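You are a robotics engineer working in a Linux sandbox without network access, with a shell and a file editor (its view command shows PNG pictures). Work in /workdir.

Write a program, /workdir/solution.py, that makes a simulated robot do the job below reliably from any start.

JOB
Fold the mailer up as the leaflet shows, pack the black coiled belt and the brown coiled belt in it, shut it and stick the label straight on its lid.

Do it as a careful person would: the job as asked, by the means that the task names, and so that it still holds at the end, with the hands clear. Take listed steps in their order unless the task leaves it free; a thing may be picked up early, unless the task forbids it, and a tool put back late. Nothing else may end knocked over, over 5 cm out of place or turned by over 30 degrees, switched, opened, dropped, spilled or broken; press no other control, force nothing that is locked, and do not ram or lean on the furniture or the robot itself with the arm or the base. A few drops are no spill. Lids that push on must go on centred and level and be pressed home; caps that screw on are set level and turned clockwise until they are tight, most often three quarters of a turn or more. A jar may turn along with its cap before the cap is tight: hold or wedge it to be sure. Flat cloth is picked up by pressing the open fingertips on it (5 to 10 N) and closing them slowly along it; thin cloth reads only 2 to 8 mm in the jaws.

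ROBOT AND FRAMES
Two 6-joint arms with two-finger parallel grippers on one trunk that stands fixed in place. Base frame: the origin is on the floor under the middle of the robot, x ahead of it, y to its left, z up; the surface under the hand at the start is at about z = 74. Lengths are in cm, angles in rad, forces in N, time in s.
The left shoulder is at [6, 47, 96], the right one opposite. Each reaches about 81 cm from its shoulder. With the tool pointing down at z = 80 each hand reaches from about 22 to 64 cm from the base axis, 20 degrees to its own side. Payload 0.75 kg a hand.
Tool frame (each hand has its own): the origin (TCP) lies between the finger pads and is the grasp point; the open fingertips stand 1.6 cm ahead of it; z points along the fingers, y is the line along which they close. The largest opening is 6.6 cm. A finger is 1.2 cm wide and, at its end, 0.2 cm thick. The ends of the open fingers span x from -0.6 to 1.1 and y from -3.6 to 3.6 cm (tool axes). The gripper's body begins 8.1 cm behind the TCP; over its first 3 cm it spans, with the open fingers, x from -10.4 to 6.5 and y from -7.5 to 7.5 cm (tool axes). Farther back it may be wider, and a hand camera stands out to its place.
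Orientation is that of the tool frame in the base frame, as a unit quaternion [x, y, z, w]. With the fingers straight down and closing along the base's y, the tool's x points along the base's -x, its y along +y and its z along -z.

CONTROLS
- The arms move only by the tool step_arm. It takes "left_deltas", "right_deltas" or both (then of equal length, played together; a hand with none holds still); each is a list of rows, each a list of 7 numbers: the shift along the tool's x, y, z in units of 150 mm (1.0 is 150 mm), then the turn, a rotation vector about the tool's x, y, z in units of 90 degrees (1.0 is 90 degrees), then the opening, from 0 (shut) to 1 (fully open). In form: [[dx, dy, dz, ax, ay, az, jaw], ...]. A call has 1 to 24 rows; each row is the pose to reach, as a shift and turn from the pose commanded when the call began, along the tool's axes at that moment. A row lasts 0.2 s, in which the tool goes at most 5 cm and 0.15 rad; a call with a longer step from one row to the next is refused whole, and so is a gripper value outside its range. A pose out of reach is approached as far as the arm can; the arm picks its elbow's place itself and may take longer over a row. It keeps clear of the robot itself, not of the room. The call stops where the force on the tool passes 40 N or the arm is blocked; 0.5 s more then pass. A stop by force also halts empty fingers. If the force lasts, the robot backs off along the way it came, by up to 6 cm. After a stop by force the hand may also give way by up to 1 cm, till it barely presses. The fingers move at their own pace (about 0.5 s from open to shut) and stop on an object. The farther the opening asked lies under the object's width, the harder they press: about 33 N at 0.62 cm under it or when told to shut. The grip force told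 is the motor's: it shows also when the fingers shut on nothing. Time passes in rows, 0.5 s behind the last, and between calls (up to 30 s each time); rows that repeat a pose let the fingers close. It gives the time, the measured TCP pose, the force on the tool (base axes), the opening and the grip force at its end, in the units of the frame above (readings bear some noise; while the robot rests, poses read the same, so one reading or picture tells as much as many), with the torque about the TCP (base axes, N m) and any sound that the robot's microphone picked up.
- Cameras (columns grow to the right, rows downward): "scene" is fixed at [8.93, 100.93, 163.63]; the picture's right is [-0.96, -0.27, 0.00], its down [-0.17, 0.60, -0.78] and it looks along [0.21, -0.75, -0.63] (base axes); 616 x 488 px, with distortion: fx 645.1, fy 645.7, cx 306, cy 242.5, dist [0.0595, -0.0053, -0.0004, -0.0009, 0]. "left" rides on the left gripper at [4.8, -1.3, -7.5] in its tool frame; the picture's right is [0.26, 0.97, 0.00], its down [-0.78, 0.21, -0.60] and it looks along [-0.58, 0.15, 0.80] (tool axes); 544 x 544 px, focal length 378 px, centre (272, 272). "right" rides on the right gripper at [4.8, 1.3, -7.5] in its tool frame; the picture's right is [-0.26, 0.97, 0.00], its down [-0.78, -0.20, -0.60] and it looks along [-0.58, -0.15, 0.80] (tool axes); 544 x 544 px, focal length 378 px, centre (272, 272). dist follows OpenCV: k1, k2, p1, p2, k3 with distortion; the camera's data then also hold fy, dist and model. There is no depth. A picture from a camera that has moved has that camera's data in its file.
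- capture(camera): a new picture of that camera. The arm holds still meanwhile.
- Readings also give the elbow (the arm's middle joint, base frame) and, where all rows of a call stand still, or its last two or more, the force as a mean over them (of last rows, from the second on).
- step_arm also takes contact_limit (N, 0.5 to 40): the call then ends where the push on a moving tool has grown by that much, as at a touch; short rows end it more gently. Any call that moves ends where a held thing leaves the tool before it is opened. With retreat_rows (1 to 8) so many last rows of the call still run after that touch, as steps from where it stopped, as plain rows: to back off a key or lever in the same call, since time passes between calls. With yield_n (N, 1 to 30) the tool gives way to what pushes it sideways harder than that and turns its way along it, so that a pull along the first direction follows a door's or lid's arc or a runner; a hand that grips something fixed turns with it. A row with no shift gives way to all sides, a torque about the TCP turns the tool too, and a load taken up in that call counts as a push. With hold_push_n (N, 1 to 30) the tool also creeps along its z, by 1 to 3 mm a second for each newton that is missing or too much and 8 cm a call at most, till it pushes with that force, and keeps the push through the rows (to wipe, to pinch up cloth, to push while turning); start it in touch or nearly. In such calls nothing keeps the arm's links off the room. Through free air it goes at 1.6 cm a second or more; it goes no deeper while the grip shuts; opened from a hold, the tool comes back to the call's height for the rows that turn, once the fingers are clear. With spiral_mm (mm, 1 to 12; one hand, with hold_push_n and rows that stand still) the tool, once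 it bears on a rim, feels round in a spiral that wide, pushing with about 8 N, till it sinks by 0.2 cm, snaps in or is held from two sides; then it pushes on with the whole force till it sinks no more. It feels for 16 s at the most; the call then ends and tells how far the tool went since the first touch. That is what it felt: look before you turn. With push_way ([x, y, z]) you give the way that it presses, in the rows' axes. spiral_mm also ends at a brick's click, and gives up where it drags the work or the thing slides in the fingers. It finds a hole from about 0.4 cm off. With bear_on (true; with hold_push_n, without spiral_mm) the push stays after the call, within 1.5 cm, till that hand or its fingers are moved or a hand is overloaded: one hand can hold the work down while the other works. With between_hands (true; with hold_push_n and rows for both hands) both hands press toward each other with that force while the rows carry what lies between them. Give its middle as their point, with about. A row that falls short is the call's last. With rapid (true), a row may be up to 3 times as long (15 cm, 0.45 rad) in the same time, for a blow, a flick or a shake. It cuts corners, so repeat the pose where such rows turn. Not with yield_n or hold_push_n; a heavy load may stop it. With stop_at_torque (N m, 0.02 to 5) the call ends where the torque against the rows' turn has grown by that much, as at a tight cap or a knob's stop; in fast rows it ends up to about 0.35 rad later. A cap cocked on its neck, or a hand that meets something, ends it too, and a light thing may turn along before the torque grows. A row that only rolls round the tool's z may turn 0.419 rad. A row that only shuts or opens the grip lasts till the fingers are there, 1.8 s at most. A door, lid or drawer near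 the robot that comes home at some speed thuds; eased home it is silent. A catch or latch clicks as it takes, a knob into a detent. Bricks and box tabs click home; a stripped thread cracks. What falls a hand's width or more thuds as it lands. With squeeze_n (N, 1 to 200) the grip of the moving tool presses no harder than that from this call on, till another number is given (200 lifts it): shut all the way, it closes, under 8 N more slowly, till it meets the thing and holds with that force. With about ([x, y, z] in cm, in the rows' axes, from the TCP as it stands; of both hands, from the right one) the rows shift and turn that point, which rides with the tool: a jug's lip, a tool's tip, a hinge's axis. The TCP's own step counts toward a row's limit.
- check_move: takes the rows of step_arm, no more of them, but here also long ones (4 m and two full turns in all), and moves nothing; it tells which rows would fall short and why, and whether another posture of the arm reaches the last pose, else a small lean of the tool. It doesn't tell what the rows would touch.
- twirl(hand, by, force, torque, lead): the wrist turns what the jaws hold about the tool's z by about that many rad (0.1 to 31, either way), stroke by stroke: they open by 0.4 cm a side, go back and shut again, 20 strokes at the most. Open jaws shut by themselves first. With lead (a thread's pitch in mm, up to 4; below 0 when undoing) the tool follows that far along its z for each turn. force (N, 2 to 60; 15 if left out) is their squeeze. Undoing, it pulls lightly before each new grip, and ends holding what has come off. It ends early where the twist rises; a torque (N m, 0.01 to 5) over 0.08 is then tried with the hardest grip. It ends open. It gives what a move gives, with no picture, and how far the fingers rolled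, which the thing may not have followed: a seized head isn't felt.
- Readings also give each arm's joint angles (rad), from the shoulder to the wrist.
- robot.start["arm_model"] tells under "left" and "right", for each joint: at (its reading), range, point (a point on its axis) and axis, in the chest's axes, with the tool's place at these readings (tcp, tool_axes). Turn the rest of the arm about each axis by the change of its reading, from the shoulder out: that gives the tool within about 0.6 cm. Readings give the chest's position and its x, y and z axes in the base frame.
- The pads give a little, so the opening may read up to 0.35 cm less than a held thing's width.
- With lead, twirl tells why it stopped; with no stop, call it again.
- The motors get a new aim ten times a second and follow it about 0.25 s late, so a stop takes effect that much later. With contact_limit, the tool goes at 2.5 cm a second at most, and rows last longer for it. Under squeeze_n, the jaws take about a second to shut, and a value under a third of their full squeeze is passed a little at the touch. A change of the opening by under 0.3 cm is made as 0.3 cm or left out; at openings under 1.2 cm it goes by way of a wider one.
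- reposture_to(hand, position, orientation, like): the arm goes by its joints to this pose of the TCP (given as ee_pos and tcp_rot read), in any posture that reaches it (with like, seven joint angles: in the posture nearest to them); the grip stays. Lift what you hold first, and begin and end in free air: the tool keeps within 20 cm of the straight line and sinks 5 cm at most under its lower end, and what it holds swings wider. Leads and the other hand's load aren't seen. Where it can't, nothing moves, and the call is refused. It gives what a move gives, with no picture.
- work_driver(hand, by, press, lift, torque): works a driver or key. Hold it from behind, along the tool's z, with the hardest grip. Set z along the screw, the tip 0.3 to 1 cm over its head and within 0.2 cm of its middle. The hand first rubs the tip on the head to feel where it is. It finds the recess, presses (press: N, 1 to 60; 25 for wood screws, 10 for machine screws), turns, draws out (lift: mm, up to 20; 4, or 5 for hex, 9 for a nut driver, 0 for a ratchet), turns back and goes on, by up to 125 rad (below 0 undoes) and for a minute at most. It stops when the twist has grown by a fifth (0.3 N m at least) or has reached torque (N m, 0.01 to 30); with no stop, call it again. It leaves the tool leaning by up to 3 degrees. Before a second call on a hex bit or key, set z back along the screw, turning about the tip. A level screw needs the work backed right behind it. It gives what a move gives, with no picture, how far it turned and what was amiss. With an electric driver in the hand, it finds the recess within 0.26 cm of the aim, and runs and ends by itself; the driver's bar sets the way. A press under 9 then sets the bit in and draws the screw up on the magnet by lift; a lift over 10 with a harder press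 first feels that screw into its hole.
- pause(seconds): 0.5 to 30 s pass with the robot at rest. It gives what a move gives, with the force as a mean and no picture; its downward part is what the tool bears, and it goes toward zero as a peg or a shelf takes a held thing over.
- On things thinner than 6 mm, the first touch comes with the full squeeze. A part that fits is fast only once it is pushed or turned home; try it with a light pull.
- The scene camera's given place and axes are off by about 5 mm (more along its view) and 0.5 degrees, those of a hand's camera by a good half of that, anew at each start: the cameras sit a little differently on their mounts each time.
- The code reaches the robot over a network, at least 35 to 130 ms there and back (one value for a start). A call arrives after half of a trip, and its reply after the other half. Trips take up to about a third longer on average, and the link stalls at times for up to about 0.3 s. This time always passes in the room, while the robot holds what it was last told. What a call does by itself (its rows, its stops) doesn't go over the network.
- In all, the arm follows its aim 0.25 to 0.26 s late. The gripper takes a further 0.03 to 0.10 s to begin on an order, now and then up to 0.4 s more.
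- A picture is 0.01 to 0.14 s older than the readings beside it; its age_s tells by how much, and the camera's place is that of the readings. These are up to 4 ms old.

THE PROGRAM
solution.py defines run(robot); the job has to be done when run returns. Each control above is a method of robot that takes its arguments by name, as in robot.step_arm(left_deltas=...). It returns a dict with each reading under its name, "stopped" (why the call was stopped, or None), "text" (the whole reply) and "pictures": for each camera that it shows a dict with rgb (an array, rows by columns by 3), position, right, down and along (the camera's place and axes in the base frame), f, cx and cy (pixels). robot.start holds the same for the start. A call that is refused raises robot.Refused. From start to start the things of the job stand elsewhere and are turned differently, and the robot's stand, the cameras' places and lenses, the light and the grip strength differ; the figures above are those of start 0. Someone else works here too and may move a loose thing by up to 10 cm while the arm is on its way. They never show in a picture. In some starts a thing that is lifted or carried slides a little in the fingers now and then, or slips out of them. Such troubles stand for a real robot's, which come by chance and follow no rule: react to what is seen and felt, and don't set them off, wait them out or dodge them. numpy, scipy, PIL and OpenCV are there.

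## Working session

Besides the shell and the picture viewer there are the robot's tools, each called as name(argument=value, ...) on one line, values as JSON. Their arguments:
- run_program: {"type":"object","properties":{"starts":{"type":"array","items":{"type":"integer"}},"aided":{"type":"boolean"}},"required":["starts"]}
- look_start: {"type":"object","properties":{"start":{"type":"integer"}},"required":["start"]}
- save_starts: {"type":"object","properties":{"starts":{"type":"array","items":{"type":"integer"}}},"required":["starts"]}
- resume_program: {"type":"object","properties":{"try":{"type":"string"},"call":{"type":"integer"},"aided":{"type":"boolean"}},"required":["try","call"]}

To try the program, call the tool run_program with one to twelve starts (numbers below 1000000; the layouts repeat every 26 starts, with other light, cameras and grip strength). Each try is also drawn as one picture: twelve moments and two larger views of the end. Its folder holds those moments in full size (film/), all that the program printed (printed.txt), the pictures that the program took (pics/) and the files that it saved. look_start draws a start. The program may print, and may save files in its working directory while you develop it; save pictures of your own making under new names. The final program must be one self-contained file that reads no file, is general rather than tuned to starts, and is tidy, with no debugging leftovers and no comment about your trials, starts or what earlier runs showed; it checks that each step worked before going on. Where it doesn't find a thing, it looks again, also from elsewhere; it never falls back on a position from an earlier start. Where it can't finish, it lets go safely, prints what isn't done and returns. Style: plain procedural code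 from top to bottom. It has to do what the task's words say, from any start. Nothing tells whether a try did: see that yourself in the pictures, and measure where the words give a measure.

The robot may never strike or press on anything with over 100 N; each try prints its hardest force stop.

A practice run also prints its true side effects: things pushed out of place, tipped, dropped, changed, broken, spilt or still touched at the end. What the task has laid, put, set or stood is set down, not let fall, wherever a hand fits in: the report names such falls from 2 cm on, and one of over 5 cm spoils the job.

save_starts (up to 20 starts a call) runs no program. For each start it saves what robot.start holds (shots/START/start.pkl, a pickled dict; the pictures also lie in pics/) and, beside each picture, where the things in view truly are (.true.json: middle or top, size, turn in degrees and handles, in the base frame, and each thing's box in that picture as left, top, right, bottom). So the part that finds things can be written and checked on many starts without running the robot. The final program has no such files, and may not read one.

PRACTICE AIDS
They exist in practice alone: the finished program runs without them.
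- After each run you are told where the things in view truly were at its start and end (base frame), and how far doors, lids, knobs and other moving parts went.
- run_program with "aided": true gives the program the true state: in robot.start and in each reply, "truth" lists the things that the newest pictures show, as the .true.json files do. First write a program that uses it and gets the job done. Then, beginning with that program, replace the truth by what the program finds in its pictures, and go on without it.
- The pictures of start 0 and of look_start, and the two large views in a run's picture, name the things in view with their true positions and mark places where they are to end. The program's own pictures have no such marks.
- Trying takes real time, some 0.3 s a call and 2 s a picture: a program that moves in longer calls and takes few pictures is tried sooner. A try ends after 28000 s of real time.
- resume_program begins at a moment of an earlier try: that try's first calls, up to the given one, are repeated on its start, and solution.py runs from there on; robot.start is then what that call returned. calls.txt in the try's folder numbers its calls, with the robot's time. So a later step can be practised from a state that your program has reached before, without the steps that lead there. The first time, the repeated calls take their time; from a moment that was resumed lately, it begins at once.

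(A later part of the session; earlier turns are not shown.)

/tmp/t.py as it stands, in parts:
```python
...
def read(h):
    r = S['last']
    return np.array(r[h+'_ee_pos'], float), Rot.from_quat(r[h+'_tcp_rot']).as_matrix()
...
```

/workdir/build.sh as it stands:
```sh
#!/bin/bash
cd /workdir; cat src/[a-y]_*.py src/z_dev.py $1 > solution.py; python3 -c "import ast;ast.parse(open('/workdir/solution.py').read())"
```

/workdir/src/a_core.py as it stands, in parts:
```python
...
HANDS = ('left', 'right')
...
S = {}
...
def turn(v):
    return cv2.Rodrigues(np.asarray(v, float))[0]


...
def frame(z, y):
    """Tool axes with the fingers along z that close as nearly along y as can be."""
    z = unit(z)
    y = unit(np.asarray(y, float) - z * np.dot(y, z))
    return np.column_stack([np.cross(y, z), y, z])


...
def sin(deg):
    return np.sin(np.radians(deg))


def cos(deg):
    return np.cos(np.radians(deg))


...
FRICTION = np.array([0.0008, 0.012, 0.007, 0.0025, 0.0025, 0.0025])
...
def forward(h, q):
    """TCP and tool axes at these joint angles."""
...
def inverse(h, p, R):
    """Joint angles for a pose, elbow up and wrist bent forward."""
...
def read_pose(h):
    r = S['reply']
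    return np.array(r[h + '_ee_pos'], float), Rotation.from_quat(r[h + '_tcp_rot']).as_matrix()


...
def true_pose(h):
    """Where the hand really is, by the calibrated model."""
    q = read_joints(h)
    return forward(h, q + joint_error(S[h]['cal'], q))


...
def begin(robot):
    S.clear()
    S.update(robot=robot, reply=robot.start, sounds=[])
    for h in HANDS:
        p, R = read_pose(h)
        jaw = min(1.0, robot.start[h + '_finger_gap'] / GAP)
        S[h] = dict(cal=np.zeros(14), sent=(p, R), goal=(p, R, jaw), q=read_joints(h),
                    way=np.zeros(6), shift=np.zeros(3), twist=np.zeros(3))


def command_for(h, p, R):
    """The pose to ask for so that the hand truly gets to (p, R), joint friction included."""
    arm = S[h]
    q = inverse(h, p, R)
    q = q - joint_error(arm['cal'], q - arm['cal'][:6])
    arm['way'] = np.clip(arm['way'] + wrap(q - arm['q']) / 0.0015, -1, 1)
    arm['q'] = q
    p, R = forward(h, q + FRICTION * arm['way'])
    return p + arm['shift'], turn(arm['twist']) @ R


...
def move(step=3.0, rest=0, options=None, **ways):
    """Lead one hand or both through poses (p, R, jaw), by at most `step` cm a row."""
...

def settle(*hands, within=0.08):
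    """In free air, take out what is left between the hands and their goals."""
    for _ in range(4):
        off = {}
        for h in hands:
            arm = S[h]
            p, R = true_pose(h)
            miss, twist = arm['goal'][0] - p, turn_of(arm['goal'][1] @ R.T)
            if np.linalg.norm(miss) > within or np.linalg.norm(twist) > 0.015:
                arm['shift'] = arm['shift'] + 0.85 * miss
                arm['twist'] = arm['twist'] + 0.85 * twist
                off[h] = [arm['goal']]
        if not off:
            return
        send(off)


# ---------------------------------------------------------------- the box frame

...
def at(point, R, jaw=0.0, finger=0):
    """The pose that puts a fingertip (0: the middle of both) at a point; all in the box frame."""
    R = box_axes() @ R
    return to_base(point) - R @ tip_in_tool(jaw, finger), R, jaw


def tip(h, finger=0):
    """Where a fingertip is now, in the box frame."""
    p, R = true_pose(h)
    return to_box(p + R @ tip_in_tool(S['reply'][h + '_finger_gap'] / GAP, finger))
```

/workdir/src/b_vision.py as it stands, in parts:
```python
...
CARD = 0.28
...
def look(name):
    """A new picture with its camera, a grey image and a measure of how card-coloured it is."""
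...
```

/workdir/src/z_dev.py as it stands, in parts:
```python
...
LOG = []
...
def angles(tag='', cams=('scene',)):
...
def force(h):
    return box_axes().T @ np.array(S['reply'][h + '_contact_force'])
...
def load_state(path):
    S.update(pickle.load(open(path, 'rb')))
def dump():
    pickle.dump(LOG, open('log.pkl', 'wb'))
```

```bash
cd /workdir && cat src/b_vision.py src/c_setup.py src/z_dev.py dev/e1.py
```

```text
# ---------------------------------------------------------------- cameras

CARD = 0.28
MOUNT = np.array([4.82, -1.28, -7.48]), turn([-0.5436, -0.4184, 1.264])
FINGER_OUTLINES = (np.array([(100, 171.5), (149, 165), (154.8, 166.5), (152.5, 200), (128, 245)]),
                   np.array([(440, 254), (393.5, 225.5), (391, 225.3), (376.5, 253), (385, 303)]))
HALF_OUTLINE = np.array([
    (-9.97, 0), (-10.1, 0.52), (-10.5, 0.92), (-11.0, 1.05), (-11.0, 8.48), (-10.78, 8.5), (-10.63, 10.7),
    (-9.25, 13.05), (-5.9, 13.05), (-5.5, 12.7), (-5.25, 12.7), (-5.25, 14.6), (-4.85, 14.6), (-4.55, 20.8),
    (-0.9, 20.8), (-0.75, 21.15), (0.75, 21.15), (0.9, 20.8), (4.55, 20.8), (4.85, 14.6), (5.25, 14.6),
    (5.25, 12.7), (5.5, 12.7), (5.9, 13.05), (9.25, 13.05), (10.63, 10.7), (10.78, 8.5), (11.25, 7.75),
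    (11.65, 9.2), (12.25, 10.1), (13.0, 10.9), (14.1, 11.75), (15.4, 12.55), (18.4, 12.55), (20.05, 7.75),
    (20.85, 7.75), (20.85, 7.2), (24.2, 7.2), (25.0, 7.0), (25.6, 6.55), (26.0, 5.9), (26.1, 5.3), (26.1, 0)])
OUTLINE = np.vstack([HALF_OUTLINE, (HALF_OUTLINE * [1, -1])[-2:0:-1]])


def mount(h, cal):
    """Place and axes of a hand's camera in its tool frame."""
    c, R = MOUNT
    if h == 'right':
        c, R = c * [1, -1, 1], np.diag([1, -1, 1]) @ R @ np.diag([-1, 1, 1])
    return c + cal[6:9], turn(cal[9:12]) @ R


def place_camera(view, cal):
    """Set a hand picture's camera from its joint readings and a calibration."""
    p, R = forward(view['name'], view['q'] + joint_error(cal, view['q']))
    c, axes = mount(view['name'], cal)
    view['place'], view['axes'] = p + R @ c, R @ axes


def look(name):
    """A new picture with its camera, a grey image and a measure of how card-coloured it is."""
    reply = S['robot'].capture(camera=name)
    pic = reply['pictures'][name]
    rgb = cv2.GaussianBlur(pic['rgb'].astype(np.float32), (0, 0), 0.8)
    view = dict(name=name, rgb=rgb, grey=rgb.mean(2), warm=rgb[..., 0] - rgb[..., 2],
                f=np.array([pic['f'], pic.get('fy', pic['f'])]), centre=np.array([pic['cx'], pic['cy']]) - 0.5,
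                dist=pic.get('dist'), place=np.array(pic['position']),
                axes=np.column_stack([pic['right'], pic['down'], pic['along']]))
    if name in HANDS:
        view['q'] = read_joints(name)
        view['jaw'] = S['reply'][name + '_finger_gap'] / GAP
        place_camera(view, S[name]['cal'])
    keep(view, reply)
    return view


def project(view, points):
    Q = (points - view['place']) @ view['axes']
    xy = Q[..., :2] / np.maximum(Q[..., 2:], 1e-3)
    if view['dist'] is not None:
        k1, k2, p1, p2, k3 = view['dist']
        xy = np.clip(xy, -1.5, 1.5)
        x, y = xy[..., 0], xy[..., 1]
        r2 = x * x + y * y
        g = 1 + r2 * (k1 + r2 * (k2 + r2 * k3))
        xy = np.stack([x * g + 2 * p1 * x * y + p2 * (r2 + 2 * x * x),
                       y * g + p1 * (r2 + 2 * y * y) + 2 * p2 * x * y], -1)
    return view['centre'] + view['f'] * xy


def sample(image, uv, order=1):
    return map_coordinates(image, [uv[..., 1], uv[..., 0]], order=order, mode='constant')


def placed(points, box):
    return points @ rot(2, box[2]).T + [box[0], box[1], TABLE]


def along_outline(polygon, step, shortest):
    """Points along a clockwise polygon with their outward normals."""
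    points, normals = [], []
    for a, b in zip(polygon, np.roll(polygon, -1, 0)):
        length = np.linalg.norm(b - a)
        if length >= shortest:
            d = (b - a) / length
            n = max(1, int((length - 0.3) / step))
            for t in (np.arange(n) + 0.5) / n:
                points.append([*(a + d * (0.15 + t * (length - 0.3))), CARD])
                normals.append([-d[1], d[0], 0])
    return np.array(points), np.array(normals)


RIM, RIM_OUT = along_outline(OUTLINE, 0.35, 0.9)


def find_edges(view, points, outward, reach):
    """Near each model point, where the card's colour ends: usable ones, pixels, pixel normals."""
    u = project(view, points)
    t = project(view, points + 0.05 * np.cross([0, 0, 1], outward)) - u
    n = np.column_stack([t[:, 1], -t[:, 0]]) / (np.linalg.norm(t, axis=1, keepdims=True) + 1e-9)
    n *= np.sign(((project(view, points + 0.05 * outward) - u) * n).sum(1))[:, None]
    s = np.arange(-reach - 1.5, reach + 1.6, 0.5)
    profile = sample(view['warm'], u[:, None] + s[None, :, None] * n[:, None])
    drop, s = profile[:, :-6] - profile[:, 6:], s[3:-3]
    k = np.clip((drop * (1 - 0.3 * (s / reach) ** 2)).argmax(1), 1, len(s) - 2)
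    a, b, c = (drop[np.arange(len(k)), k + d] for d in (-1, 0, 1))
    edge = u + (s[k] + 0.25 * np.clip((a - c) / np.minimum(a - 2 * b + c, -1e-6), -1, 1))[:, None] * n
    inside = sample(view['grey'], edge - 4 * n)
    good = ((b > 0.09 * inside) & (inside > 25) & (sample(view['grey'], edge + 9 * n) > 0.5 * inside)
            & ((points - view['place']) @ view['axes'][:, 2] > 3))
    return good, edge, n


def match_blank(view, box):
    """Match the flat blank's outline in one picture whose camera may be some degrees off."""
    view = dict(view)
    points, outward = placed(RIM, box), RIM_OUT @ rot(2, box[2]).T
    share = view['warm'] / (view['grey'] + 20)
    card = (share > 0.17).astype(np.float32)
    bare = ((share < 0.12) & (view['grey'] > 50)).astype(np.float32)
    axes, best = view['axes'], (-1, None)
    for a in np.radians(np.arange(-8, 8.1)):
        for b in np.radians(np.arange(-8, 8.1)):
            view['axes'] = axes @ turn([a, b, 0])
            score = (sample(card, project(view, points - 0.6 * outward), 0)
                     * sample(bare, project(view, points + 0.6 * outward), 0)).sum()
            best = max(best, (score, view['axes']), key=lambda x: x[0])
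    view['axes'] = best[1]
    for reach in (30, 22, 15, 10, 6, 4, 3):
        good, edge, n = find_edges(view, points, outward, reach)
        if good.sum() < 30:
            return None
        axes, place = view['axes'], view['place']

        def misfit(v):
            view['axes'], view['place'] = axes @ turn(v[:3]), place + v[3:]
            return np.r_[((project(view, points[good]) - edge[good]) * n[good]).sum(1), v[3:] * reach / 12]
        left = misfit(least_squares(misfit, np.zeros(6), loss='cauchy', f_scale=reach / 5).x)[:-3]
    close = np.flatnonzero(good)[abs(left) < 1.5]
    if len(close) < 50 or len(close) < 0.7 * good.sum():
        return None
    return RIM[close], edge[close], n[close]


def find_fingertips(h, views):
    """The pixels of the two open fingertips, from pictures with different backgrounds."""
    grey = np.minimum(np.mean([v['grey'] for v in views], 0), 110)
    if h == 'right':
        grey = grey[:, ::-1]
    found = []
    for sign, outline in zip((1, -1), FINGER_OUTLINES):
        points, normals = [], []
        for a, b in zip(outline[:-1], outline[1:]):
            length = np.linalg.norm(b - a)
            if length > 10:
                d = (b - a) / length
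                points += [a + d * t for t in np.linspace(3, length - 3, 12)]
                normals += [sign * np.array([d[1], -d[0]])] * 12
        shift = np.zeros(2)
        for span in (np.arange(-40, 41.0), np.arange(-1, 1.01, 0.1)):
            shifts = shift + np.stack(np.meshgrid(span, span), -1).reshape(-1, 2)
            uv, n = shifts[:, None] + np.array(points), 1.2 * np.array(normals)
            contrast = (sample(grey, uv + n) - sample(grey, uv - n)).reshape(len(shifts), 3, -1).mean(2)
            shift = shifts[np.sqrt(np.maximum(contrast, 0)).sum(1).argmax()]
        found.append(outline[2:4].mean(0) + shift)
    if h == 'right':
        found = [[grey.shape[1] - 1 - u, v] for u, v in found[::-1]]
    return np.array(found)


def fit_arms(views):
    """Joint offsets and camera mounts of both arms, and the blank's place, from its outline."""
    tips = {h: find_fingertips(h, [v for v in views if v['name'] == h]) for h in HANDS}
    views = [v for v in views if v['match'] is not None]
    spread = np.r_[[0.03] * 6, [0.3] * 3, [0.006] * 3, [0.008] * 2]
    scale = np.r_[spread, spread, 2, 2, 0.1]
    start = np.r_[np.zeros(28), S['box']]
    start[[13, 27]] = 0.01

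    def misfit(v):
        cal = {'left': v[:14], 'right': v[14:28]}
        parts = [(v - start) / scale]
        for view in views:
            place_camera(view, cal[view['name']])
            points, edge, n = view['match']
            parts.append(((project(view, placed(points, v[28:])) - edge) * n).sum(1) / 3)
        for h in HANDS:
            place, axes = mount(h, cal[h])
            ends = np.array([[TIP_X, -3.28, TIP_Z], [TIP_X, 3.28, TIP_Z]])
            parts.append((project({**views[0], 'place': place, 'axes': axes}, ends) - tips[h]).ravel() / 0.7)
        return np.concatenate(parts)
    fit = least_squares(misfit, start, x_scale=scale, loss='soft_l1')
    S['left']['cal'], S['right']['cal'], S['box'] = fit.x[:14], fit.x[14:28], fit.x[28:]
    return 3 * np.median(abs(misfit(fit.x)[31:]))


# ---------------------------------------------------------------- getting ready

def park_pose(h):
    return np.array([27.0, 36.0 * SIDE[h], 101.0]), DOWN, 1.0


def viewing_pose(h, target, distance, lean, roll):
    """A pose whose camera looks at a point, the fingers leaning by (x, y) and rolled."""
    R = frame([lean[0], lean[1], -1], [-sin(roll), cos(roll), 0])
    return target - R @ (np.array([4.8, 0, -7.5]) + distance * unit([-0.42, 0, 0.9])), R, 1.0


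def calibration_poses(h):
    """Some well spread poses from which the hand sees much of the blank's outline."""
    rng = np.random.default_rng(0)
    poses = []
    while len(poses) < 250:
        target = to_base([rng.uniform(-3, 16), rng.uniform(-11, 11), 0])
        pose = viewing_pose(h, target, rng.uniform(20, 32), rng.uniform(-0.7, 0.7, 2), rng.uniform(-100, 100))
        p, R, _ = pose
        if (slack(h, p, R) > 0.15 and abs(inverse(h, p, R)[3]) < 1.3 and 86 < p[2] < 98 and 27 < p[0] < 50
                and (p - 20 * R[:, 2])[0] > 26):
            poses.append(pose)
    joints = np.array([inverse(h, p, R) for p, R, _ in poses]) * [2, 2, 1.5, 1, 1, 0.6]
    chosen = [int(np.argmin(np.linalg.norm(joints - joints.mean(0), axis=1)))]
    while len(chosen) < 7:
        chosen.append(int(np.argmax(np.linalg.norm(joints[:, None] - joints[chosen], axis=2).min(1))))
    return [poses[i] for i in sorted(chosen, key=lambda i: joints[i, 5])]


def calibrate():
    views = []
    for h in HANDS:
        for pose in calibration_poses(h):
            move(step=4, **{h: pose})
            views.append(look(h))
            views[-1]['match'] = match_blank(views[-1], S['box'])
        move(step=4, **{h: park_pose(h)})
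    misfit = fit_arms(views)
    print('calibrated', misfit, [0 if v['match'] is None else len(v['match'][0]) for v in views], S['box'])
    for h in HANDS:
        S[h]['goal'] = (*forward(h, S[h]['q'] + joint_error(S[h]['cal'], S[h]['q'])), 1.0)
        print(h, np.degrees(S[h]['cal'][:6]), S[h]['cal'][6:9], np.degrees(S[h]['cal'][9:]))


import pickle, time
np.set_printoptions(precision=2, suppress=True, linewidth=160)
LOG = []
def keep(view, reply):
    LOG.append(dict(name=view['name'], rgb=reply['pictures'][view['name']]['rgb'], view={k: v for k, v in view.items() if k not in ('rgb', 'grey', 'warm')},
                    truth=reply.get('truth'), box=np.array(S.get('box', [0, 0, 0])), tag=S.get('tag'), t=S['reply']['time_s'], hands={h: (*true_pose(h), S['reply'][h+'_finger_gap']/GAP) for h in HANDS}))
    if reply.get('truth'): S['truth'] = reply['truth']
def note(reply):
    S['calls'] = S.get('calls', 0) + 1
    if reply.get('truth'): S['truth'] = reply['truth']
    for k in reply:
        if k not in S['robot'].start and not any(w in k for w in ('mean force', 'joints allow', 'truth', 'stops so far')): print('  !! t=%.0f' % reply['time_s'], S.get('tag'), k, ':', reply[k])
def check_path(h, path):
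    s = [slack(h, p, R) for p, R, j in path]
    if min(s) < 0:
        p, R, j = path[int(np.argmin(s))]; print('  !! SLACK', S.get('tag'), h, round(min(s), 2), p, inverse(h, p, R))
def T():
    return {t['name']: t for t in S.get('truth') or S['robot'].start.get('truth') or []}
def true_box():
    m = T()['mailer']; return np.array([*m['centre'][:2], np.radians(m['yaw'] + 90)])
def angles(tag='', cams=('scene',)):
    if not S['robot'].start.get('truth'): return
    seen = {}
    for c in cams:
        look(c); seen.update(T())
    m = seen.get('mailer')
    sh = lambda n: ''.join(w[0] for w in n.split()[1:]) if n != 'mailer lid' else 'lid'
    print(tag, 't=%.0f' % S['reply']['time_s'], '(%.1f %.1f %.1f y%d t%d)' % (*to_box(m['centre']), m['yaw'] + 90 - np.degrees(S['box'][2]), m['tilt']) if m else '',
          ' '.join('%s=%.0f' % (sh(n), t['now']) for n, t in sorted(seen.items()) if 'now' in t and abs(t['now']) > 0.9))
def force(h):
    return box_axes().T @ np.array(S['reply'][h + '_contact_force'])
def save_state(name):
    pickle.dump({k: v for k, v in S.items() if k not in ('robot', 'reply')}, open(name + '.pkl', 'wb'))
    print('STATE', name, 'at time', S['reply']['time_s'])
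def load_state(path):
    S.update(pickle.load(open(path, 'rb')))
def dump():
    pickle.dump(LOG, open('log.pkl', 'wb'))
def run(robot):
    begin(robot)
    S['box']=true_box()+[0.5,-0.5,0.02]
    move(step=4,left=park_pose('left'),right=park_pose('right'))
    calibrate()
    save_state('cal')
    print(true_box())
    # touch tests on the bare table
    for h,pt,R in [('left',[0,24,0],frame([0,-1,-1],[0,1,-1])),('left',[16,17,0],frame([0.3,-0.3,-1],[0,1,0])),('right',[-2,-23,0],frame([0,0.3,-1],[0,1,0])),('right',[0,-3,CARD],frame([0.2,0.5,-1],[0,1,0]))]:
        pt=np.array(pt,float)
        move(**{h:[at(pt+[0,0,12],R),at(pt+[0,0,1.5],R)]}); print(h,'arrive',tip(h)-pt); settle(h); print('   settled',tip(h)-pt,S[h]['shift'])
        for z in [0.6,0.3,0.1,0,-0.1,-0.3,-0.6,-0.9]:
            move(step=0.4,**{h:at(pt+[0,0,z],R)}); print('   ',z,tip(h)-pt,force(h))
        move(**{h:at(pt+[0,0,12],R)}); print('   up',tip(h)-pt)
        move(**{h:park_pose(h)})
    dump()
```

```bash
cd /workdir && ls runs/ && ls runs/011_start20 && cat runs/011_start20/printed.txt | cut -c1-260
```

```text
003_start0
004_start0
005_start19
006_start20
007_start20
008_start20
009_start20
010_start20
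010_start23
010_start6
011_start20
cal.pkl
calls.txt
film
film.png
pics
printed.txt
solution.py
calibrated 0.5812752195378882 [157, 118, 124, 163, 192, 175, 229, 233, 221, 179, 130, 121, 173, 142] [34.09  1.44  0.1 ]
left [ 0.57 -0.27 -0.19 -2.57 -0.58 -1.98] [ 0.16 -0.   -0.14] [ 0.39  0.14 -0.12 -0.6   0.8 ]
right [ 0.39  0.18 -0.25 -1.26 -0.27 -0.01] [-0.04  0.13  0.03] [-0.22  0.11 -0.04 -0.3   0.43]
STATE cal at time 51.8
[33.8  1.6  0.1]
left arrive [ 0.04 -0.1   1.6 ]
   settled [ 0.1  -0.02  1.47] [-0.5   0.4  -0.12]
    0.6 [0.03 0.11 1.  ] [-4.74  3.97 22.7 ]
    0.3 [0.19 0.08 1.03] [-8.75  7.17 35.7 ]
  !! t=62 None stopped in row 1 (left hand) : the force on the tool passed its limit at 40 N (the readings are from after the stop); the commanded pose is now the measured one
    0.1 [0.23 0.06 1.07] [-0.95  0.59  4.  ]
  !! t=64 None stopped in row 3 (left hand) : the force on the tool passed its limit at 51 N (the readings are from after the stop); the commanded pose is now the measured one
    0 [0.34 0.05 1.1 ] [ 0.55 -0.56  2.8 ]
  !! t=65 None stopped in row 4 (left hand) : the force on the tool passed its limit at 44 N (the readings are from after the stop); the commanded pose is now the measured one
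    -0.1 [0.26 0.06 1.09] [-1.85  0.58  3.5 ]
  !! t=67 None stopped in row 4 (left hand) : the force on the tool passed its limit at 47 N (the readings are from after the stop); the commanded pose is now the measured one
    -0.3 [0.32 0.04 1.08] [-0.4   0.04  1.8 ]
  !! t=68 None stopped in row 5 (left hand) : the force on the tool passed its limit at 49 N (the readings are from after the stop); the commanded pose is now the measured one
    -0.6 [0.37 0.04 1.1 ] [-0.39  0.14  2.  ]
  !! t=70 None stopped in row 5 (left hand) : the force on the tool passed its limit at 50 N (the readings are from after the stop); the commanded pose is now the measured one
    -0.9 [0.5  0.03 1.1 ] [-0.77  0.38  1.8 ]
   up [-0.62  0.4  12.  ]
left arrive [-0.87  0.74  0.93]
   settled [ 0.23 -0.17  1.62] [ 0.95 -0.36  0.81]
    0.6 [ 0.19 -0.15  0.82] [-2.02  2.    2.4 ]
    0.3 [ 0.17 -0.11  0.48] [-3.73  2.97  3.7 ]
    0.1 [ 0.26 -0.19  0.48] [-7.75  6.07  7.4 ]
    0 [ 0.31 -0.23  0.47] [-8.42  5.43  8.8 ]
    -0.1 [ 0.33 -0.25  0.47] [-6.56  5.96  8.4 ]
    -0.3 [ 0.47 -0.34  0.48] [-7.9   5.58 11.6 ]
    -0.6 [ 0.62 -0.44  0.48] [-13.11   9.9   18.3 ]
    -0.9 [ 0.67 -0.48  0.47] [-15.12  12.    21.9 ]
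   up [ 0.59 -0.42 11.97]
right arrive [-0.72  0.8   1.25]
   settled [-0.22 -0.18  1.14] [ 2.1  -1.58  1.07]
    0.6 [ 0.03 -0.04  1.2 ] [-8.64  5.25  7.2 ]
    0.3 [ 0.04 -0.04  1.19] [-12.7    2.73  13.7 ]
    0.1 [ 0.06 -0.04  1.19] [-16.23   1.56  20.9 ]
    0 [ 0.08 -0.04  1.18] [-19.27  -0.86  28.4 ]
    -0.1 [ 0.11 -0.03  1.18] [-20.4   -1.15  30.8 ]
  !! t=104 None stopped in row 1 (right hand) : the force on the tool passed its limit at 41 N (the readings are from after the stop); the commanded pose is now the measured one
    -0.3 [0.14 0.37 1.26] [-2.03  0.8   0.4 ]
    -0.6 [0.46 0.2  1.18] [-21.67   1.38  32.1 ]
  !! t=106 None stopped in row 1 (right hand) : the force on the tool passed its limit at 44 N (the readings are from after the stop); the commanded pose is now the measured one
    -0.9 [0.39 0.2  1.21] [-2.54 -1.36  4.9 ]
Traceback (most recent call last):
  File "solution.py", line 541, in run
    move(**{h:at(pt+[0,0,12],R)}); print('   up',tip(h)-pt)
    ~~~~^^^^^^^^^^^^^^^^^^^^^^^^^
  File "solution.py", line 207, in move
    return send(paths, **(options or {}))
  File "solution.py", line 176, in send
    reply = S['reply'] = S['robot'].step_arm(**rows, **options)
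                         ~~~~~~~~~~~~~~~~~~~^^^^^^^^^^^^^^^^^^^
Refused: row 1 steps farther than a row can; nothing moved
```

View /workdir/runs/011_start20/film.png

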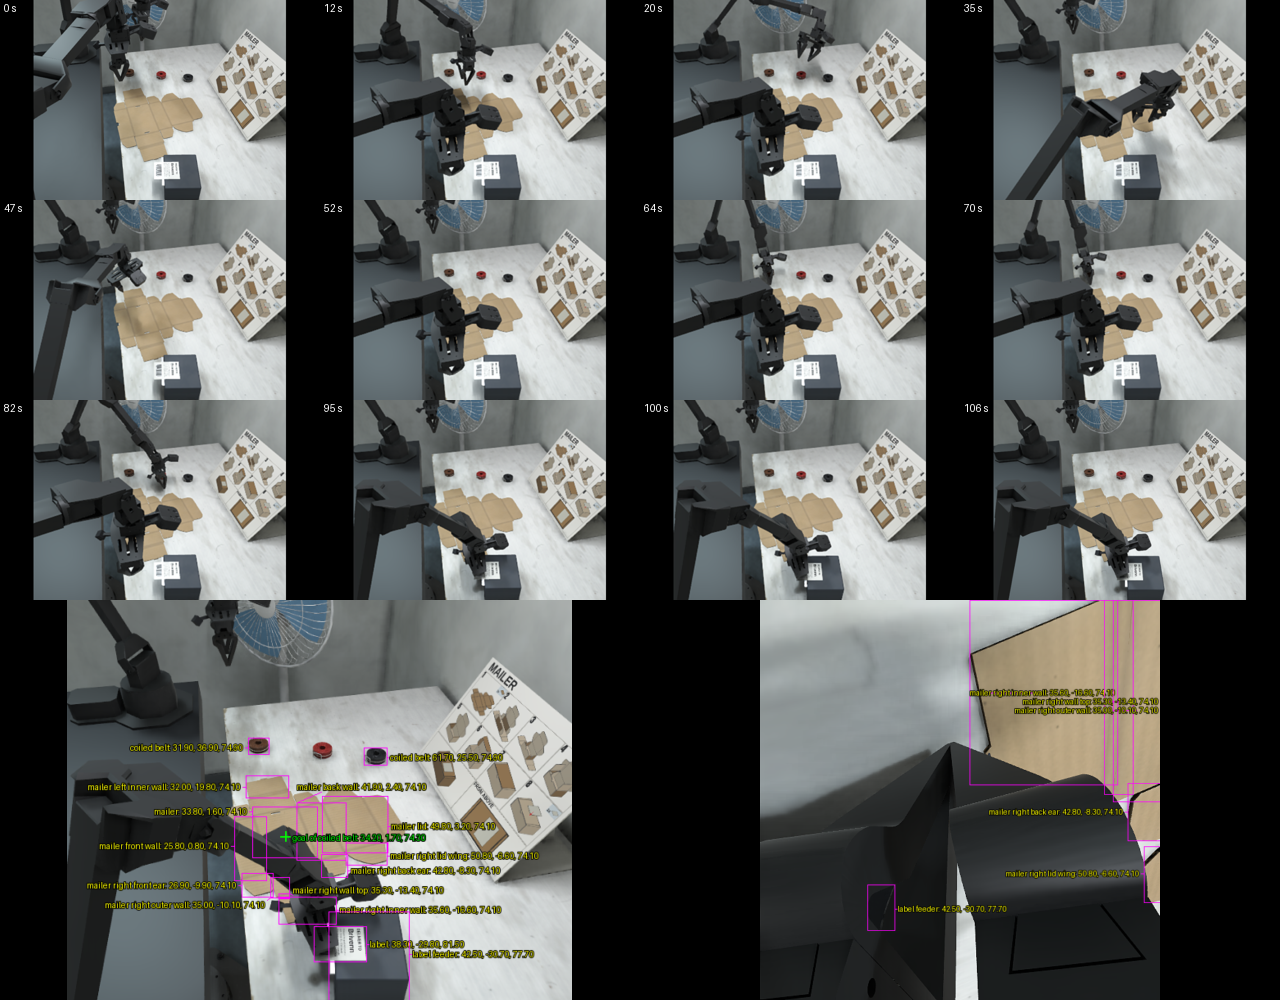

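```bash
cd /workdir && ls runs/011_start20/film runs/011_start20/pics | head -60; cut -c1-200 runs/011_start20/calls.txt | sed -n 1,120p; ls tmp; cat dev/sheet.py
```

```text
runs/011_start20/film:
00_0s.png
01_12s.png
02_20s.png
03_35s.png
04_47s.png
05_52s.png
06_64s.png
07_70s.png
08_82s.png
09_95s.png
10_100s.png
11_106s.png

runs/011_start20/pics:
000_left.json
000_left.png
000_right.json
000_right.png
000_scene.json
000_scene.png
004_left.json
004_left.png
006_left.json
006_left.png
009_left.json
009_left.png
011_left.json
011_left.png
014_left.json
014_left.png
016_left.json
016_left.png
018_left.json
018_left.png
022_right.json
022_right.png
025_right.json
025_right.png
027_right.json
027_right.png
030_right.json
030_right.png
032_right.json
032_right.png
035_right.json
035_right.png
037_right.json
037_right.png
1 2.0 s step_arm
2 5.3 s step_arm
3 5.4 s capture
4 9.6 s step_arm
5 9.7 s capture
6 11.9 s step_arm
7 12.1 s capture
8 16.6 s step_arm
9 16.7 s capture
10 20.1 s step_arm
11 20.2 s capture
12 22.3 s step_arm
13 22.5 s capture
14 24.9 s step_arm
15 25.0 s capture
16 29.2 s step_arm
17 33.3 s step_arm
18 33.4 s capture
19 34.9 s step_arm
20 35.0 s capture
21 37.8 s step_arm
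22 37.9 s capture
23 40.9 s step_arm
24 41.0 s capture
25 43.8 s step_arm
26 43.9 s capture
27 46.6 s step_arm
28 46.7 s capture
29 48.5 s step_arm
30 48.6 s capture
31 51.8 s step_arm
32 55.5 s step_arm
33 56.4 s step_arm
34 57.2 s step_arm
35 58.1 s step_arm
36 59.0 s step_arm
37 60.3 s step_arm
38 61.1 s step_arm
39 62.1 s step_arm
40 63.5 s step_arm
41 65.1 s step_arm
42 66.6 s step_arm
43 68.1 s step_arm
44 69.5 s step_arm
45 71.2 s step_arm
46 73.4 s step_arm
47 76.9 s step_arm
48 77.7 s step_arm
49 78.5 s step_arm
50 79.4 s step_arm
51 80.2 s step_arm
52 81.5 s step_arm
53 82.3 s step_arm
54 83.2 s step_arm
55 84.0 s step_arm
56 84.8 s step_arm
57 85.7 s step_arm
58 86.5 s step_arm
59 87.4 s step_arm
60 89.0 s step_arm
61 91.7 s step_arm
62 94.5 s step_arm
63 95.3 s step_arm
64 96.2 s step_arm
65 97.0 s step_arm
66 97.9 s step_arm
67 99.1 s step_arm
68 100.0 s step_arm
69 100.8 s step_arm
70 101.6 s step_arm
71 102.5 s step_arm
72 103.7 s step_arm
73 105.3 s step_arm
74 106.2 s step_arm
fits.pkl
s.png
sheet0.png
sheet1.png
sheet2.png
import sys,glob
from PIL import Image, ImageDraw
def sheet(files,out,cols=3,scale=1.0,crop=None):
    ims=[Image.open(f).convert('RGB') for f in files]
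    if crop: ims=[i.crop(crop) for i in ims]
    w=int(max(i.width for i in ims)*scale);h=int(max(i.height for i in ims)*scale)
    W=Image.new('RGB',(w*cols,h*((len(ims)+cols-1)//cols)))
    for k,(f,i) in enumerate(zip(files,ims)):
        i=i.resize((int(i.width*scale),int(i.height*scale)),Image.LANCZOS)
        ImageDraw.Draw(i).text((3,3),f.split('/')[-1],fill=(255,255,0))
        W.paste(i,(w*(k%cols),h*(k//cols)))
    W.save(out)
if __name__=='__main__':
    sheet(sys.argv[3:],'/workdir/tmp/s.png',int(sys.argv[1]),float(sys.argv[2]))
```

```bash
cd /workdir && python3 -c "
import json,glob
t=json.load(open(glob.glob('shots/20/pics/*scene*.true.json')[0]))
print(type(t))
for x in (t if isinstance(t,list) else t['things']): print(x)
" | cut -c1-420; ls runs/005_start19/pics | grep png
```

```text
<class 'dict'>
{'name': 'mailer', 'centre': [33.8, 1.6, 74.1], 'size': [17.6, 10.3, 0.3], 'yaw': -84.0, 'tilt': 0, 'foot_top_z': [74.0, 74.3], 'box': [226, 252, 308, 334]}
{'name': 'coiled belt', 'centre': [61.7, 25.5, 74.9], 'size': [5.6, 5.2, 1.8], 'yaw': -159.0, 'tilt': 0, 'foot_top_z': [74.0, 75.8], 'box': [362, 180, 390, 201]}
{'name': 'mailer inside', 'top': [34.2, 1.7, 74.3], 'size': [13.2, 7.6], 'yaw': -84.0}
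{'name': 'coiled belt', 'centre': [31.9, 36.9, 74.9], 'size': [5.6, 5.2, 1.8], 'yaw': 130.0, 'tilt': 0, 'foot_top_z': [74.0, 75.8], 'box': [224, 168, 246, 188]}
{'name': 'label', 'centre': [37.5, -29.2, 81.5], 'size': [6.0, 8.0, 0.0], 'yaw': -101.0, 'tilt': 0, 'foot_top_z': [81.5, 81.6], 'box': [294, 395, 358, 438]}
{'name': 'mailer left inner wall', 'centre': [32.0, 19.8, 74.1], 'handles': [[31.8, 21.9, 74.1]], 'moves': 'turns', 'axis': [1.0, 0.1, 0.0], 'pivot': [32.3, 16.9, 74.1], 'now': -0.0, 'shut_open': [90.0, 0.0], 'box': [218, 214, 270, 241]}
{'name': 'mailer left wall top', 'centre': [32.3, 16.6, 74.1], 'moves': 'turns', 'axis': [1.0, 0.1, 0.0], 'pivot': [32.3, 16.3, 74.1], 'now': -0.0, 'shut_open': [90.0, 0.0], 'box': [222, 231, 271, 242]}
{'name': 'mailer left back ear', 'centre': [40.7, 13.1, 74.1], 'handles': [[40.1, 14.7, 74.1]], 'moves': 'turns', 'axis': [1.0, 0.1, 0.0], 'pivot': [41.1, 10.9, 74.1], 'now': 0.0, 'shut_open': [90.0, 0.0], 'box': [276, 234, 308, 253]}
{'name': 'mailer left outer wall', 'centre': [32.6, 13.4, 74.1], 'moves': 'turns', 'axis': [1.0, 0.1, 0.0], 'pivot': [32.9, 10.4, 74.1], 'now': -0.0, 'shut_open': [90.0, 0.0], 'box': [220, 233, 279, 263]}
{'name': 'coiled belt', 'centre': [48.4, 30.8, 74.9], 'size': [5.6, 5.2, 1.8], 'yaw': -130.0, 'tilt': 0, 'foot_top_z': [74.0, 75.8], 'box': [300, 173, 324, 195]}
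{'name': 'mailer left lid wing', 'centre': [48.8, 13.0, 74.1], 'handles': [[49.6, 15.1, 74.1]], 'moves': 'turns', 'axis': [1.0, 0.1, 0.0], 'pivot': [48.8, 10.8, 74.1], 'now': 0.0, 'shut_open': [90.0, 0.0], 'box': [312, 226, 356, 250]}
{'name': 'mailer right front ear', 'centre': [26.9, -9.9, 74.1], 'handles': [[27.5, -11.5, 74.1]], 'moves': 'turns', 'axis': [-1.0, -0.1, 0.0], 'pivot': [26.5, -7.6, 74.1], 'now': -0.0, 'shut_open': [90.0, 0.0], 'box': [213, 333, 251, 362]}
{'name': 'mailer left front ear', 'centre': [24.8, 11.5, 74.1], 'handles': [[25.0, 13.2, 74.1]], 'moves': 'turns', 'axis': [1.0, 0.1, 0.0], 'pivot': [24.8, 9.3, 74.1], 'now': -0.0, 'shut_open': [90.0, 0.0], 'box': [196, 249, 226, 271]}
{'name': 'mailer right outer wall', 'centre': [35.0, -10.1, 74.1], 'moves': 'turns', 'axis': [-1.0, -0.1, 0.0], 'pivot': [34.7, -7.2, 74.1], 'now': -0.0, 'shut_open': [90.0, 0.0], 'box': [248, 319, 319, 363]}
{'name': 'mailer right wall top', 'centre': [35.3, -13.4, 74.1], 'moves': 'turns', 'axis': [-1.0, -0.1, 0.0], 'pivot': [35.3, -13.0, 74.1], 'now': -0.0, 'shut_open': [90.0, 0.0], 'box': [258, 346, 318, 364]}
{'name': 'mailer front wall', 'centre': [25.8, 0.8, 74.1], 'moves': 'turns', 'axis': [-0.1, 1.0, 0.0], 'pivot': [28.7, 1.1, 74.1], 'now': 0.0, 'shut_open': [90.0, 0.0], 'box': [195, 264, 247, 342]}
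000_left.png
000_right.png
000_scene.png
004_left.png
006_left.png
008_left.png
011_left.png
013_left.png
015_left.png
017_left.png
020_left.png
```

```bash
cd /workdir && python3 dev/sheet.py 2 1.3 runs/005_start19/pics/0{13,15,17,20}_left.png
```

```text
(no output)
```

View /workdir/tmp/s.png

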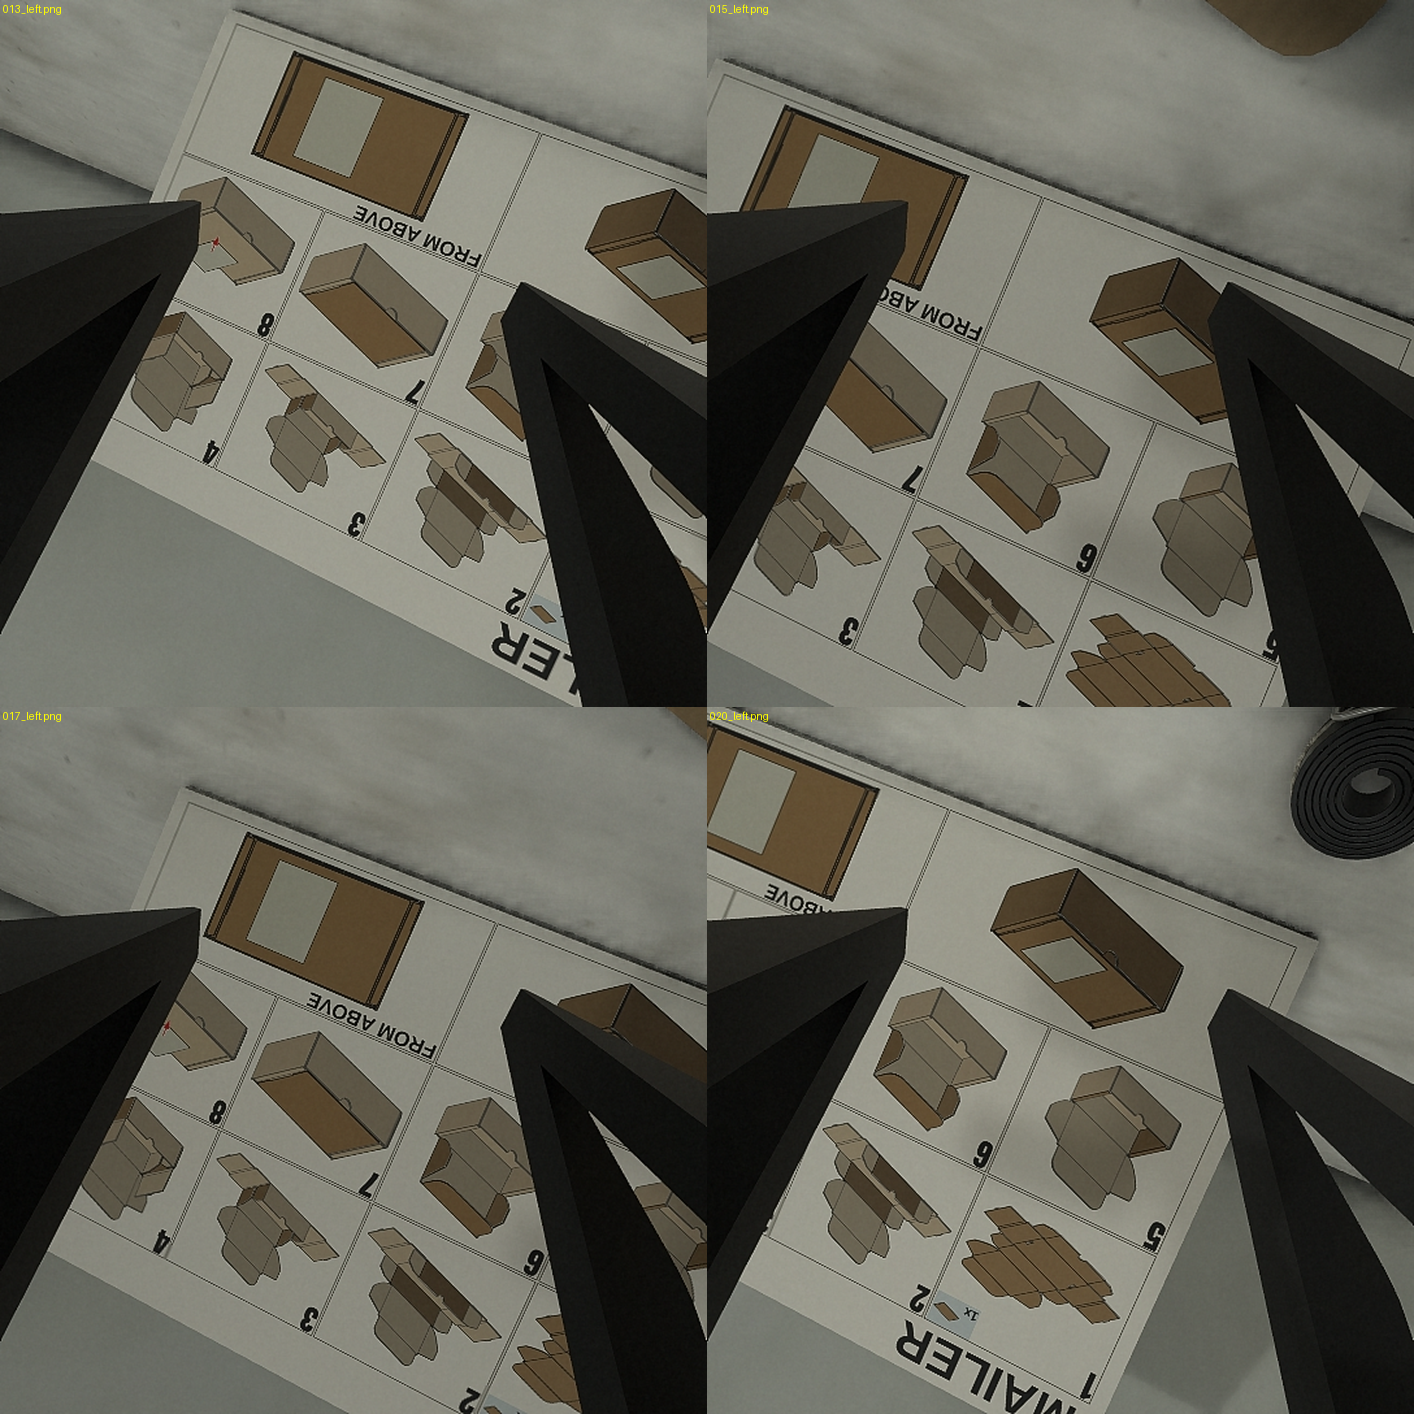

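```bash
cd /workdir && python3 - <<'E'
import re
s=open('src/a_core.py').read()
s=s.replace("""                    way=np.zeros(6), shift=np.zeros(3), twist=np.zeros(3))""","""                    way=np.zeros(6))""")
s=s.replace("""    p, R = forward(h, q + FRICTION * arm['way'])
    return p + arm['shift'], turn(arm['twist']) @ R""","""    return forward(h, q + FRICTION * arm['way'])""")
i=s.index("def settle("); j=s.index("# ---------------------------------------------------------------- the box frame")
s=s[:i]+s[j:]
open('src/a_core.py','w').write(s)
s=open('src/z_dev.py').read()
s=s.replace("""    S['calls'] = S.get('calls', 0) + 1
""","""    S['calls'] = S.get('calls', 0) + 1
    MOVES.append({h: dict(sent=S[h]['sent'], read=read_pose(h), F=reply[h+'_contact_force'], T=reply[h+'_torque'], goal=S[h]['goal'], true=true_pose(h), stopped=reply['stopped'], tag=S.get('tag')) for h in HANDS})
""").replace("LOG = []","LOG = []\nMOVES = []").replace("pickle.dump(LOG, open('log.pkl', 'wb'))","pickle.dump(LOG, open('log.pkl', 'wb')); pickle.dump(MOVES, open('moves.pkl', 'wb'))")
open('src/z_dev.py','w').write(s)
E
cat > dev/e2.py <<'E'
def run(robot):
    begin(robot)
    load_state('/workdir/runs/011_start20/cal.pkl')
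    angles('start')
    # hold with the right hand
    Rh=frame([0.15,0.5,-1],[1,0,0]); pt=np.array([1.5,1.0,CARD])
    print(inverse('right',*at(pt,Rh)[:2]))
    move(right=[at(pt+[0,0,12],Rh),at(pt+[0,0,1.2],Rh)]); print('arrive',tip('right')-pt)
    for z in [0.6,0.3,0,-0.3,-0.6,-0.8]:
        move(step=0.4,right=at(pt+[0,0,z],Rh)); print('   ',z,tip('right')-pt,force('right'))
    # front wall with the left hand
    R=frame([0.3,-0.25,-1],[-1,0,0]); jaw=0.4; Y=2.5
    print(inverse('left',*at([-11,Y,0],R)[:2]))
    P=lambda X,Z: at([X,Y,Z],R,jaw,1)
    move(left=[P(-12,12),P(-12,1.2)]); print('arrive',tip('left',1))
    for z in [0.6,0.3,0,-0.3]:
        move(step=0.4,left=P(-12,z)); print('   ',z,tip('left',1),force('left'))
    z0=tip('left',1)[2]
    for X in [-11.4,-11.0,-10.7,-10.4]:
        move(step=0.3,left=P(X,z0-0.2)); print('   X',X,tip('left',1),force('left'),tip('right'))
    arc=lambda a,r: P(-5.15-r*cos(a),z0+r*sin(a))
    for a0,a1 in [(0,15),(15,35),(35,55)]:
        move(step=0.5,left=[arc(a,5.25) for a in np.linspace(a0,a1,5)[1:]]); print('   a',a1,tip('left',1),force('left'),tip('right'))
        angles('lift',('scene','left'))
    move(step=1,left=[arc(55,7),arc(35,7.5)]); angles('released',('scene','left'))
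    look('right')
    dump()
E
./build.sh dev/e2.py
```

```text
(no output)
```

resume_program(try="011_start20", call=31, aided=true)

```text
start 20: the program ran to its end; ended at 82 s after 30 calls; force stops 0; side effects: pk box is still touched; picture: runs/012_start20/film.png
truly, at the start (base frame, cm): mailer middle [33.8, 1.6, 74.1], turned -84.0 degrees; coiled belt middle [61.7, 25.5, 74.9], turned -159.0 degrees; mailer inside top [34.2, 1.7, 74.3], turned -84.0 degrees; coiled belt middle [31.9, 36.9, 74.9], turned 130.0 degrees; label middle [37.5, -29.2, 81.5], turned -101.0 degrees; mailer left inner wall middle [32.0, 19.8, 74.1], turned to -0.0 degrees (shut 90.0, open 0.0); mailer left wall top middle [32.3, 16.6, 74.1], turned to -0.0 degrees (shut 90.0, open 0.0); mailer left back ear middle [40.7, 13.1, 74.1], turned to 0.0 degrees (shut 90.0, open 0.0); mailer left outer wall middle [32.6, 13.4, 74.1], turned to -0.0 degrees (shut 90.0, open 0.0); coiled belt middle [48.4, 30.8, 74.9], turned -130.0 degrees; mailer left lid wing middle [48.8, 13.0, 74.1], turned to 0.0 degrees (shut 90.0, open 0.0); mailer right front ear middle [26.9, -9.9, 74.1], turned to -0.0 degrees (shut 90.0, open 0.0); mailer left front ear middle [24.8, 11.5, 74.1], turned to -0.0 degrees (shut 90.0, open 0.0); mailer right outer wall middle [35.0, -10.1, 74.1], turned to -0.0 degrees (shut 90.0, open 0.0); mailer right wall top middle [35.3, -13.4, 74.1], turned to -0.0 degrees (shut 90.0, open 0.0); mailer front wall middle [25.8, 0.8, 74.1], turned to 0.0 degrees (shut 90.0, open 0.0)
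truly, at the end (base frame, cm): mailer middle [34.4, 2.6, 74.1], turned -85.0 degrees; coiled belt middle [61.7, 25.5, 74.9], turned -159.0 degrees; mailer inside top [34.8, 2.6, 74.3], turned -85.0 degrees; coiled belt middle [31.9, 36.9, 74.9], turned 130.0 degrees; label middle [37.5, -29.2, 81.5], turned -101.0 degrees; mailer back wall middle [42.5, 3.3, 74.1], turned to 0.0 degrees (shut 90.0, open 0.0); mailer front wall middle [26.4, 1.8, 74.2], turned to 0.0 degrees (shut 90.0, open 0.0); mailer right outer wall middle [35.5, -9.2, 74.2], turned to 0.0 degrees (shut 90.0, open 0.0); mailer left outer wall middle [33.3, 14.3, 74.2], turned to 0.0 degrees (shut 90.0, open 0.0); mailer right back ear middle [43.3, -7.4, 74.2], turned to 0.0 degrees (shut 90.0, open 0.0); mailer left back ear middle [41.3, 14.0, 74.2], turned to 0.0 degrees (shut 90.0, open 0.0); mailer right front ear middle [27.5, -8.9, 74.2], turned to 0.0 degrees (shut 90.0, open 0.0); mailer left front ear middle [25.5, 12.5, 74.2], turned to 0.0 degrees (shut 90.0, open 0.0); mailer right wall top middle [35.8, -12.5, 74.2], turned to -0.0 degrees (shut 90.0, open 0.0); mailer lid middle [50.4, 4.0, 74.1], turned to -0.0 degrees (shut 90.0, open 0.0); mailer left wall top middle [33.0, 17.6, 74.2], turned to -0.0 degrees (shut 90.0, open 0.0)
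truly, parts that move: mailer left inner wall turns from 90 (shut) to 0 (open) degrees: -0 at the start, -0 to -0 on the way, -0 at the end; mailer left wall top turns from 90 (shut) to 0 (open) degrees: -0 at the start, -0 to -0 on the way, -0 at the end; mailer left back ear turns from 90 (shut) to 0 (open) degrees: 0 at the start, 0 to 0 on the way, 0 at the end; mailer left outer wall turns from 90 (shut) to 0 (open) degrees: -0 at the start, -0 to -0 on the way, 0 at the end; mailer left lid wing turns from 90 (shut) to 0 (open) degrees: 0 at the start, 0 to 0 on the way, 0 at the end; mailer right front ear turns from 90 (shut) to 0 (open) degrees: -0 at the start, -0 to -0 on the way, 0 at the end; mailer left front ear turns from 90 (shut) to 0 (open) degrees: -0 at the start, -0 to -0 on the way, 0 at the end; mailer right outer wall turns from 90 (shut) to 0 (open) degrees: -0 at the start, -0 to -0 on the way, 0 at the end
  !! t=72 None left hand out of reach, approached as far as the arm can : row 2 (row 2: joint 6 at its end (1 is at the shoulder); short by 0.4 cm and 0.035 rad)
   X -11.4 [-11.45   4.51   5.27] [-0.68  4.39  1.6 ] [1.83 1.65 0.58]
  !! SLACK None left -0.18 [23.21  5.22 81.12] [-1.26  0.44  1.87  0.32  0.61 -3.13]
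  !! t=74 None left hand out of reach, approached as far as the arm can : row 3 (row 3: joint 6 at its end (1 is at the shoulder); short by 0.4 cm and 0.035 rad)
   X -11.0 [-11.12   3.9    5.08] [-0.77  4.49  0.9 ] [1.83 1.65 0.58]
  !! SLACK None left -0.18 [23.6   4.7  80.98] [-1.25  0.46  1.85  0.32  0.6  -3.13]
  !! t=75 None left hand out of reach, approached as far as the arm can : row 2 (row 2: joint 6 at its end (1 is at the shoulder); short by 0.4 cm and 0.035 rad)
   X -10.7 [-10.76   3.27   5.17] [0.57 1.75 1.8 ] [1.85 1.65 0.58]
  !! SLACK None left -0.18 [24.    4.23 81.06] [-1.25  0.47  1.84  0.33  0.59  3.13]
  !! t=76 None left hand out of reach, approached as far as the arm can : row 3 (row 3: joint 6 at its end (1 is at the shoulder); short by 0.3 cm and 0.07 rad)
   X -10.4 [-10.59   3.21   5.21] [-0.6   2.17  0.4 ] [1.85 1.65 0.58]
  !! SLACK None left -0.17 [24.15  4.16 81.28] [-1.25  0.46  1.84  0.33  0.59  3.12]
  !! t=77 None left hand out of reach, approached as far as the arm can : row 1 (row 1: joint 6 at its end (1 is at the shoulder); short by 0.4 cm and 0.035 rad)
   a 15 [-10.59   3.25   5.24] [-0.32  1.94 -0.6 ] [1.84 1.65 0.58]
lift t=77 (0.4 1.0 0.1 y0 t0) 
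  !! SLACK None left -0.18 [24.28  4.15 81.94] [-1.25  0.45  1.83  0.33  0.61  3.13]
  !! t=78 None left hand out of reach, approached as far as the arm can : row 2 (row 2: joint 6 at its end (1 is at the shoulder); short by 0.5 cm and 0.035 rad)
   a 35 [-10.34   3.07   5.84] [ 0.62 -0.86 -4.7 ] [1.85 1.66 0.58]
lift t=78 (0.4 1.0 0.1 y0 t0) 
  !! SLACK None left -0.19 [24.82  4.1  83.02] [-1.24  0.43  1.83  0.32  0.62  3.14]
  !! t=80 None left hand out of reach, approached as far as the arm can : row 4 (row 4: joint 6 at its end (1 is at the shoulder); short by 0.4 cm and 0.035 rad)
   a 55 [-9.55  2.54  7.92] [-0.24  0.63 -4.1 ] [1.86 1.66 0.58]
lift t=80 (0.4 1.1 0.1 y0 t0) 
  !! SLACK None left -0.19 [25.38  3.88 86.35] [-1.23  0.37  1.79  0.32  0.7   3.14]
  !! t=82 None left hand out of reach, approached as far as the arm can : row 3 (row 3: joint 6 at its end (1 is at the shoulder); short by 0.8 cm and 0.035 rad)
released t=82 (0.4 1.1 0.1 y0 t0)
```

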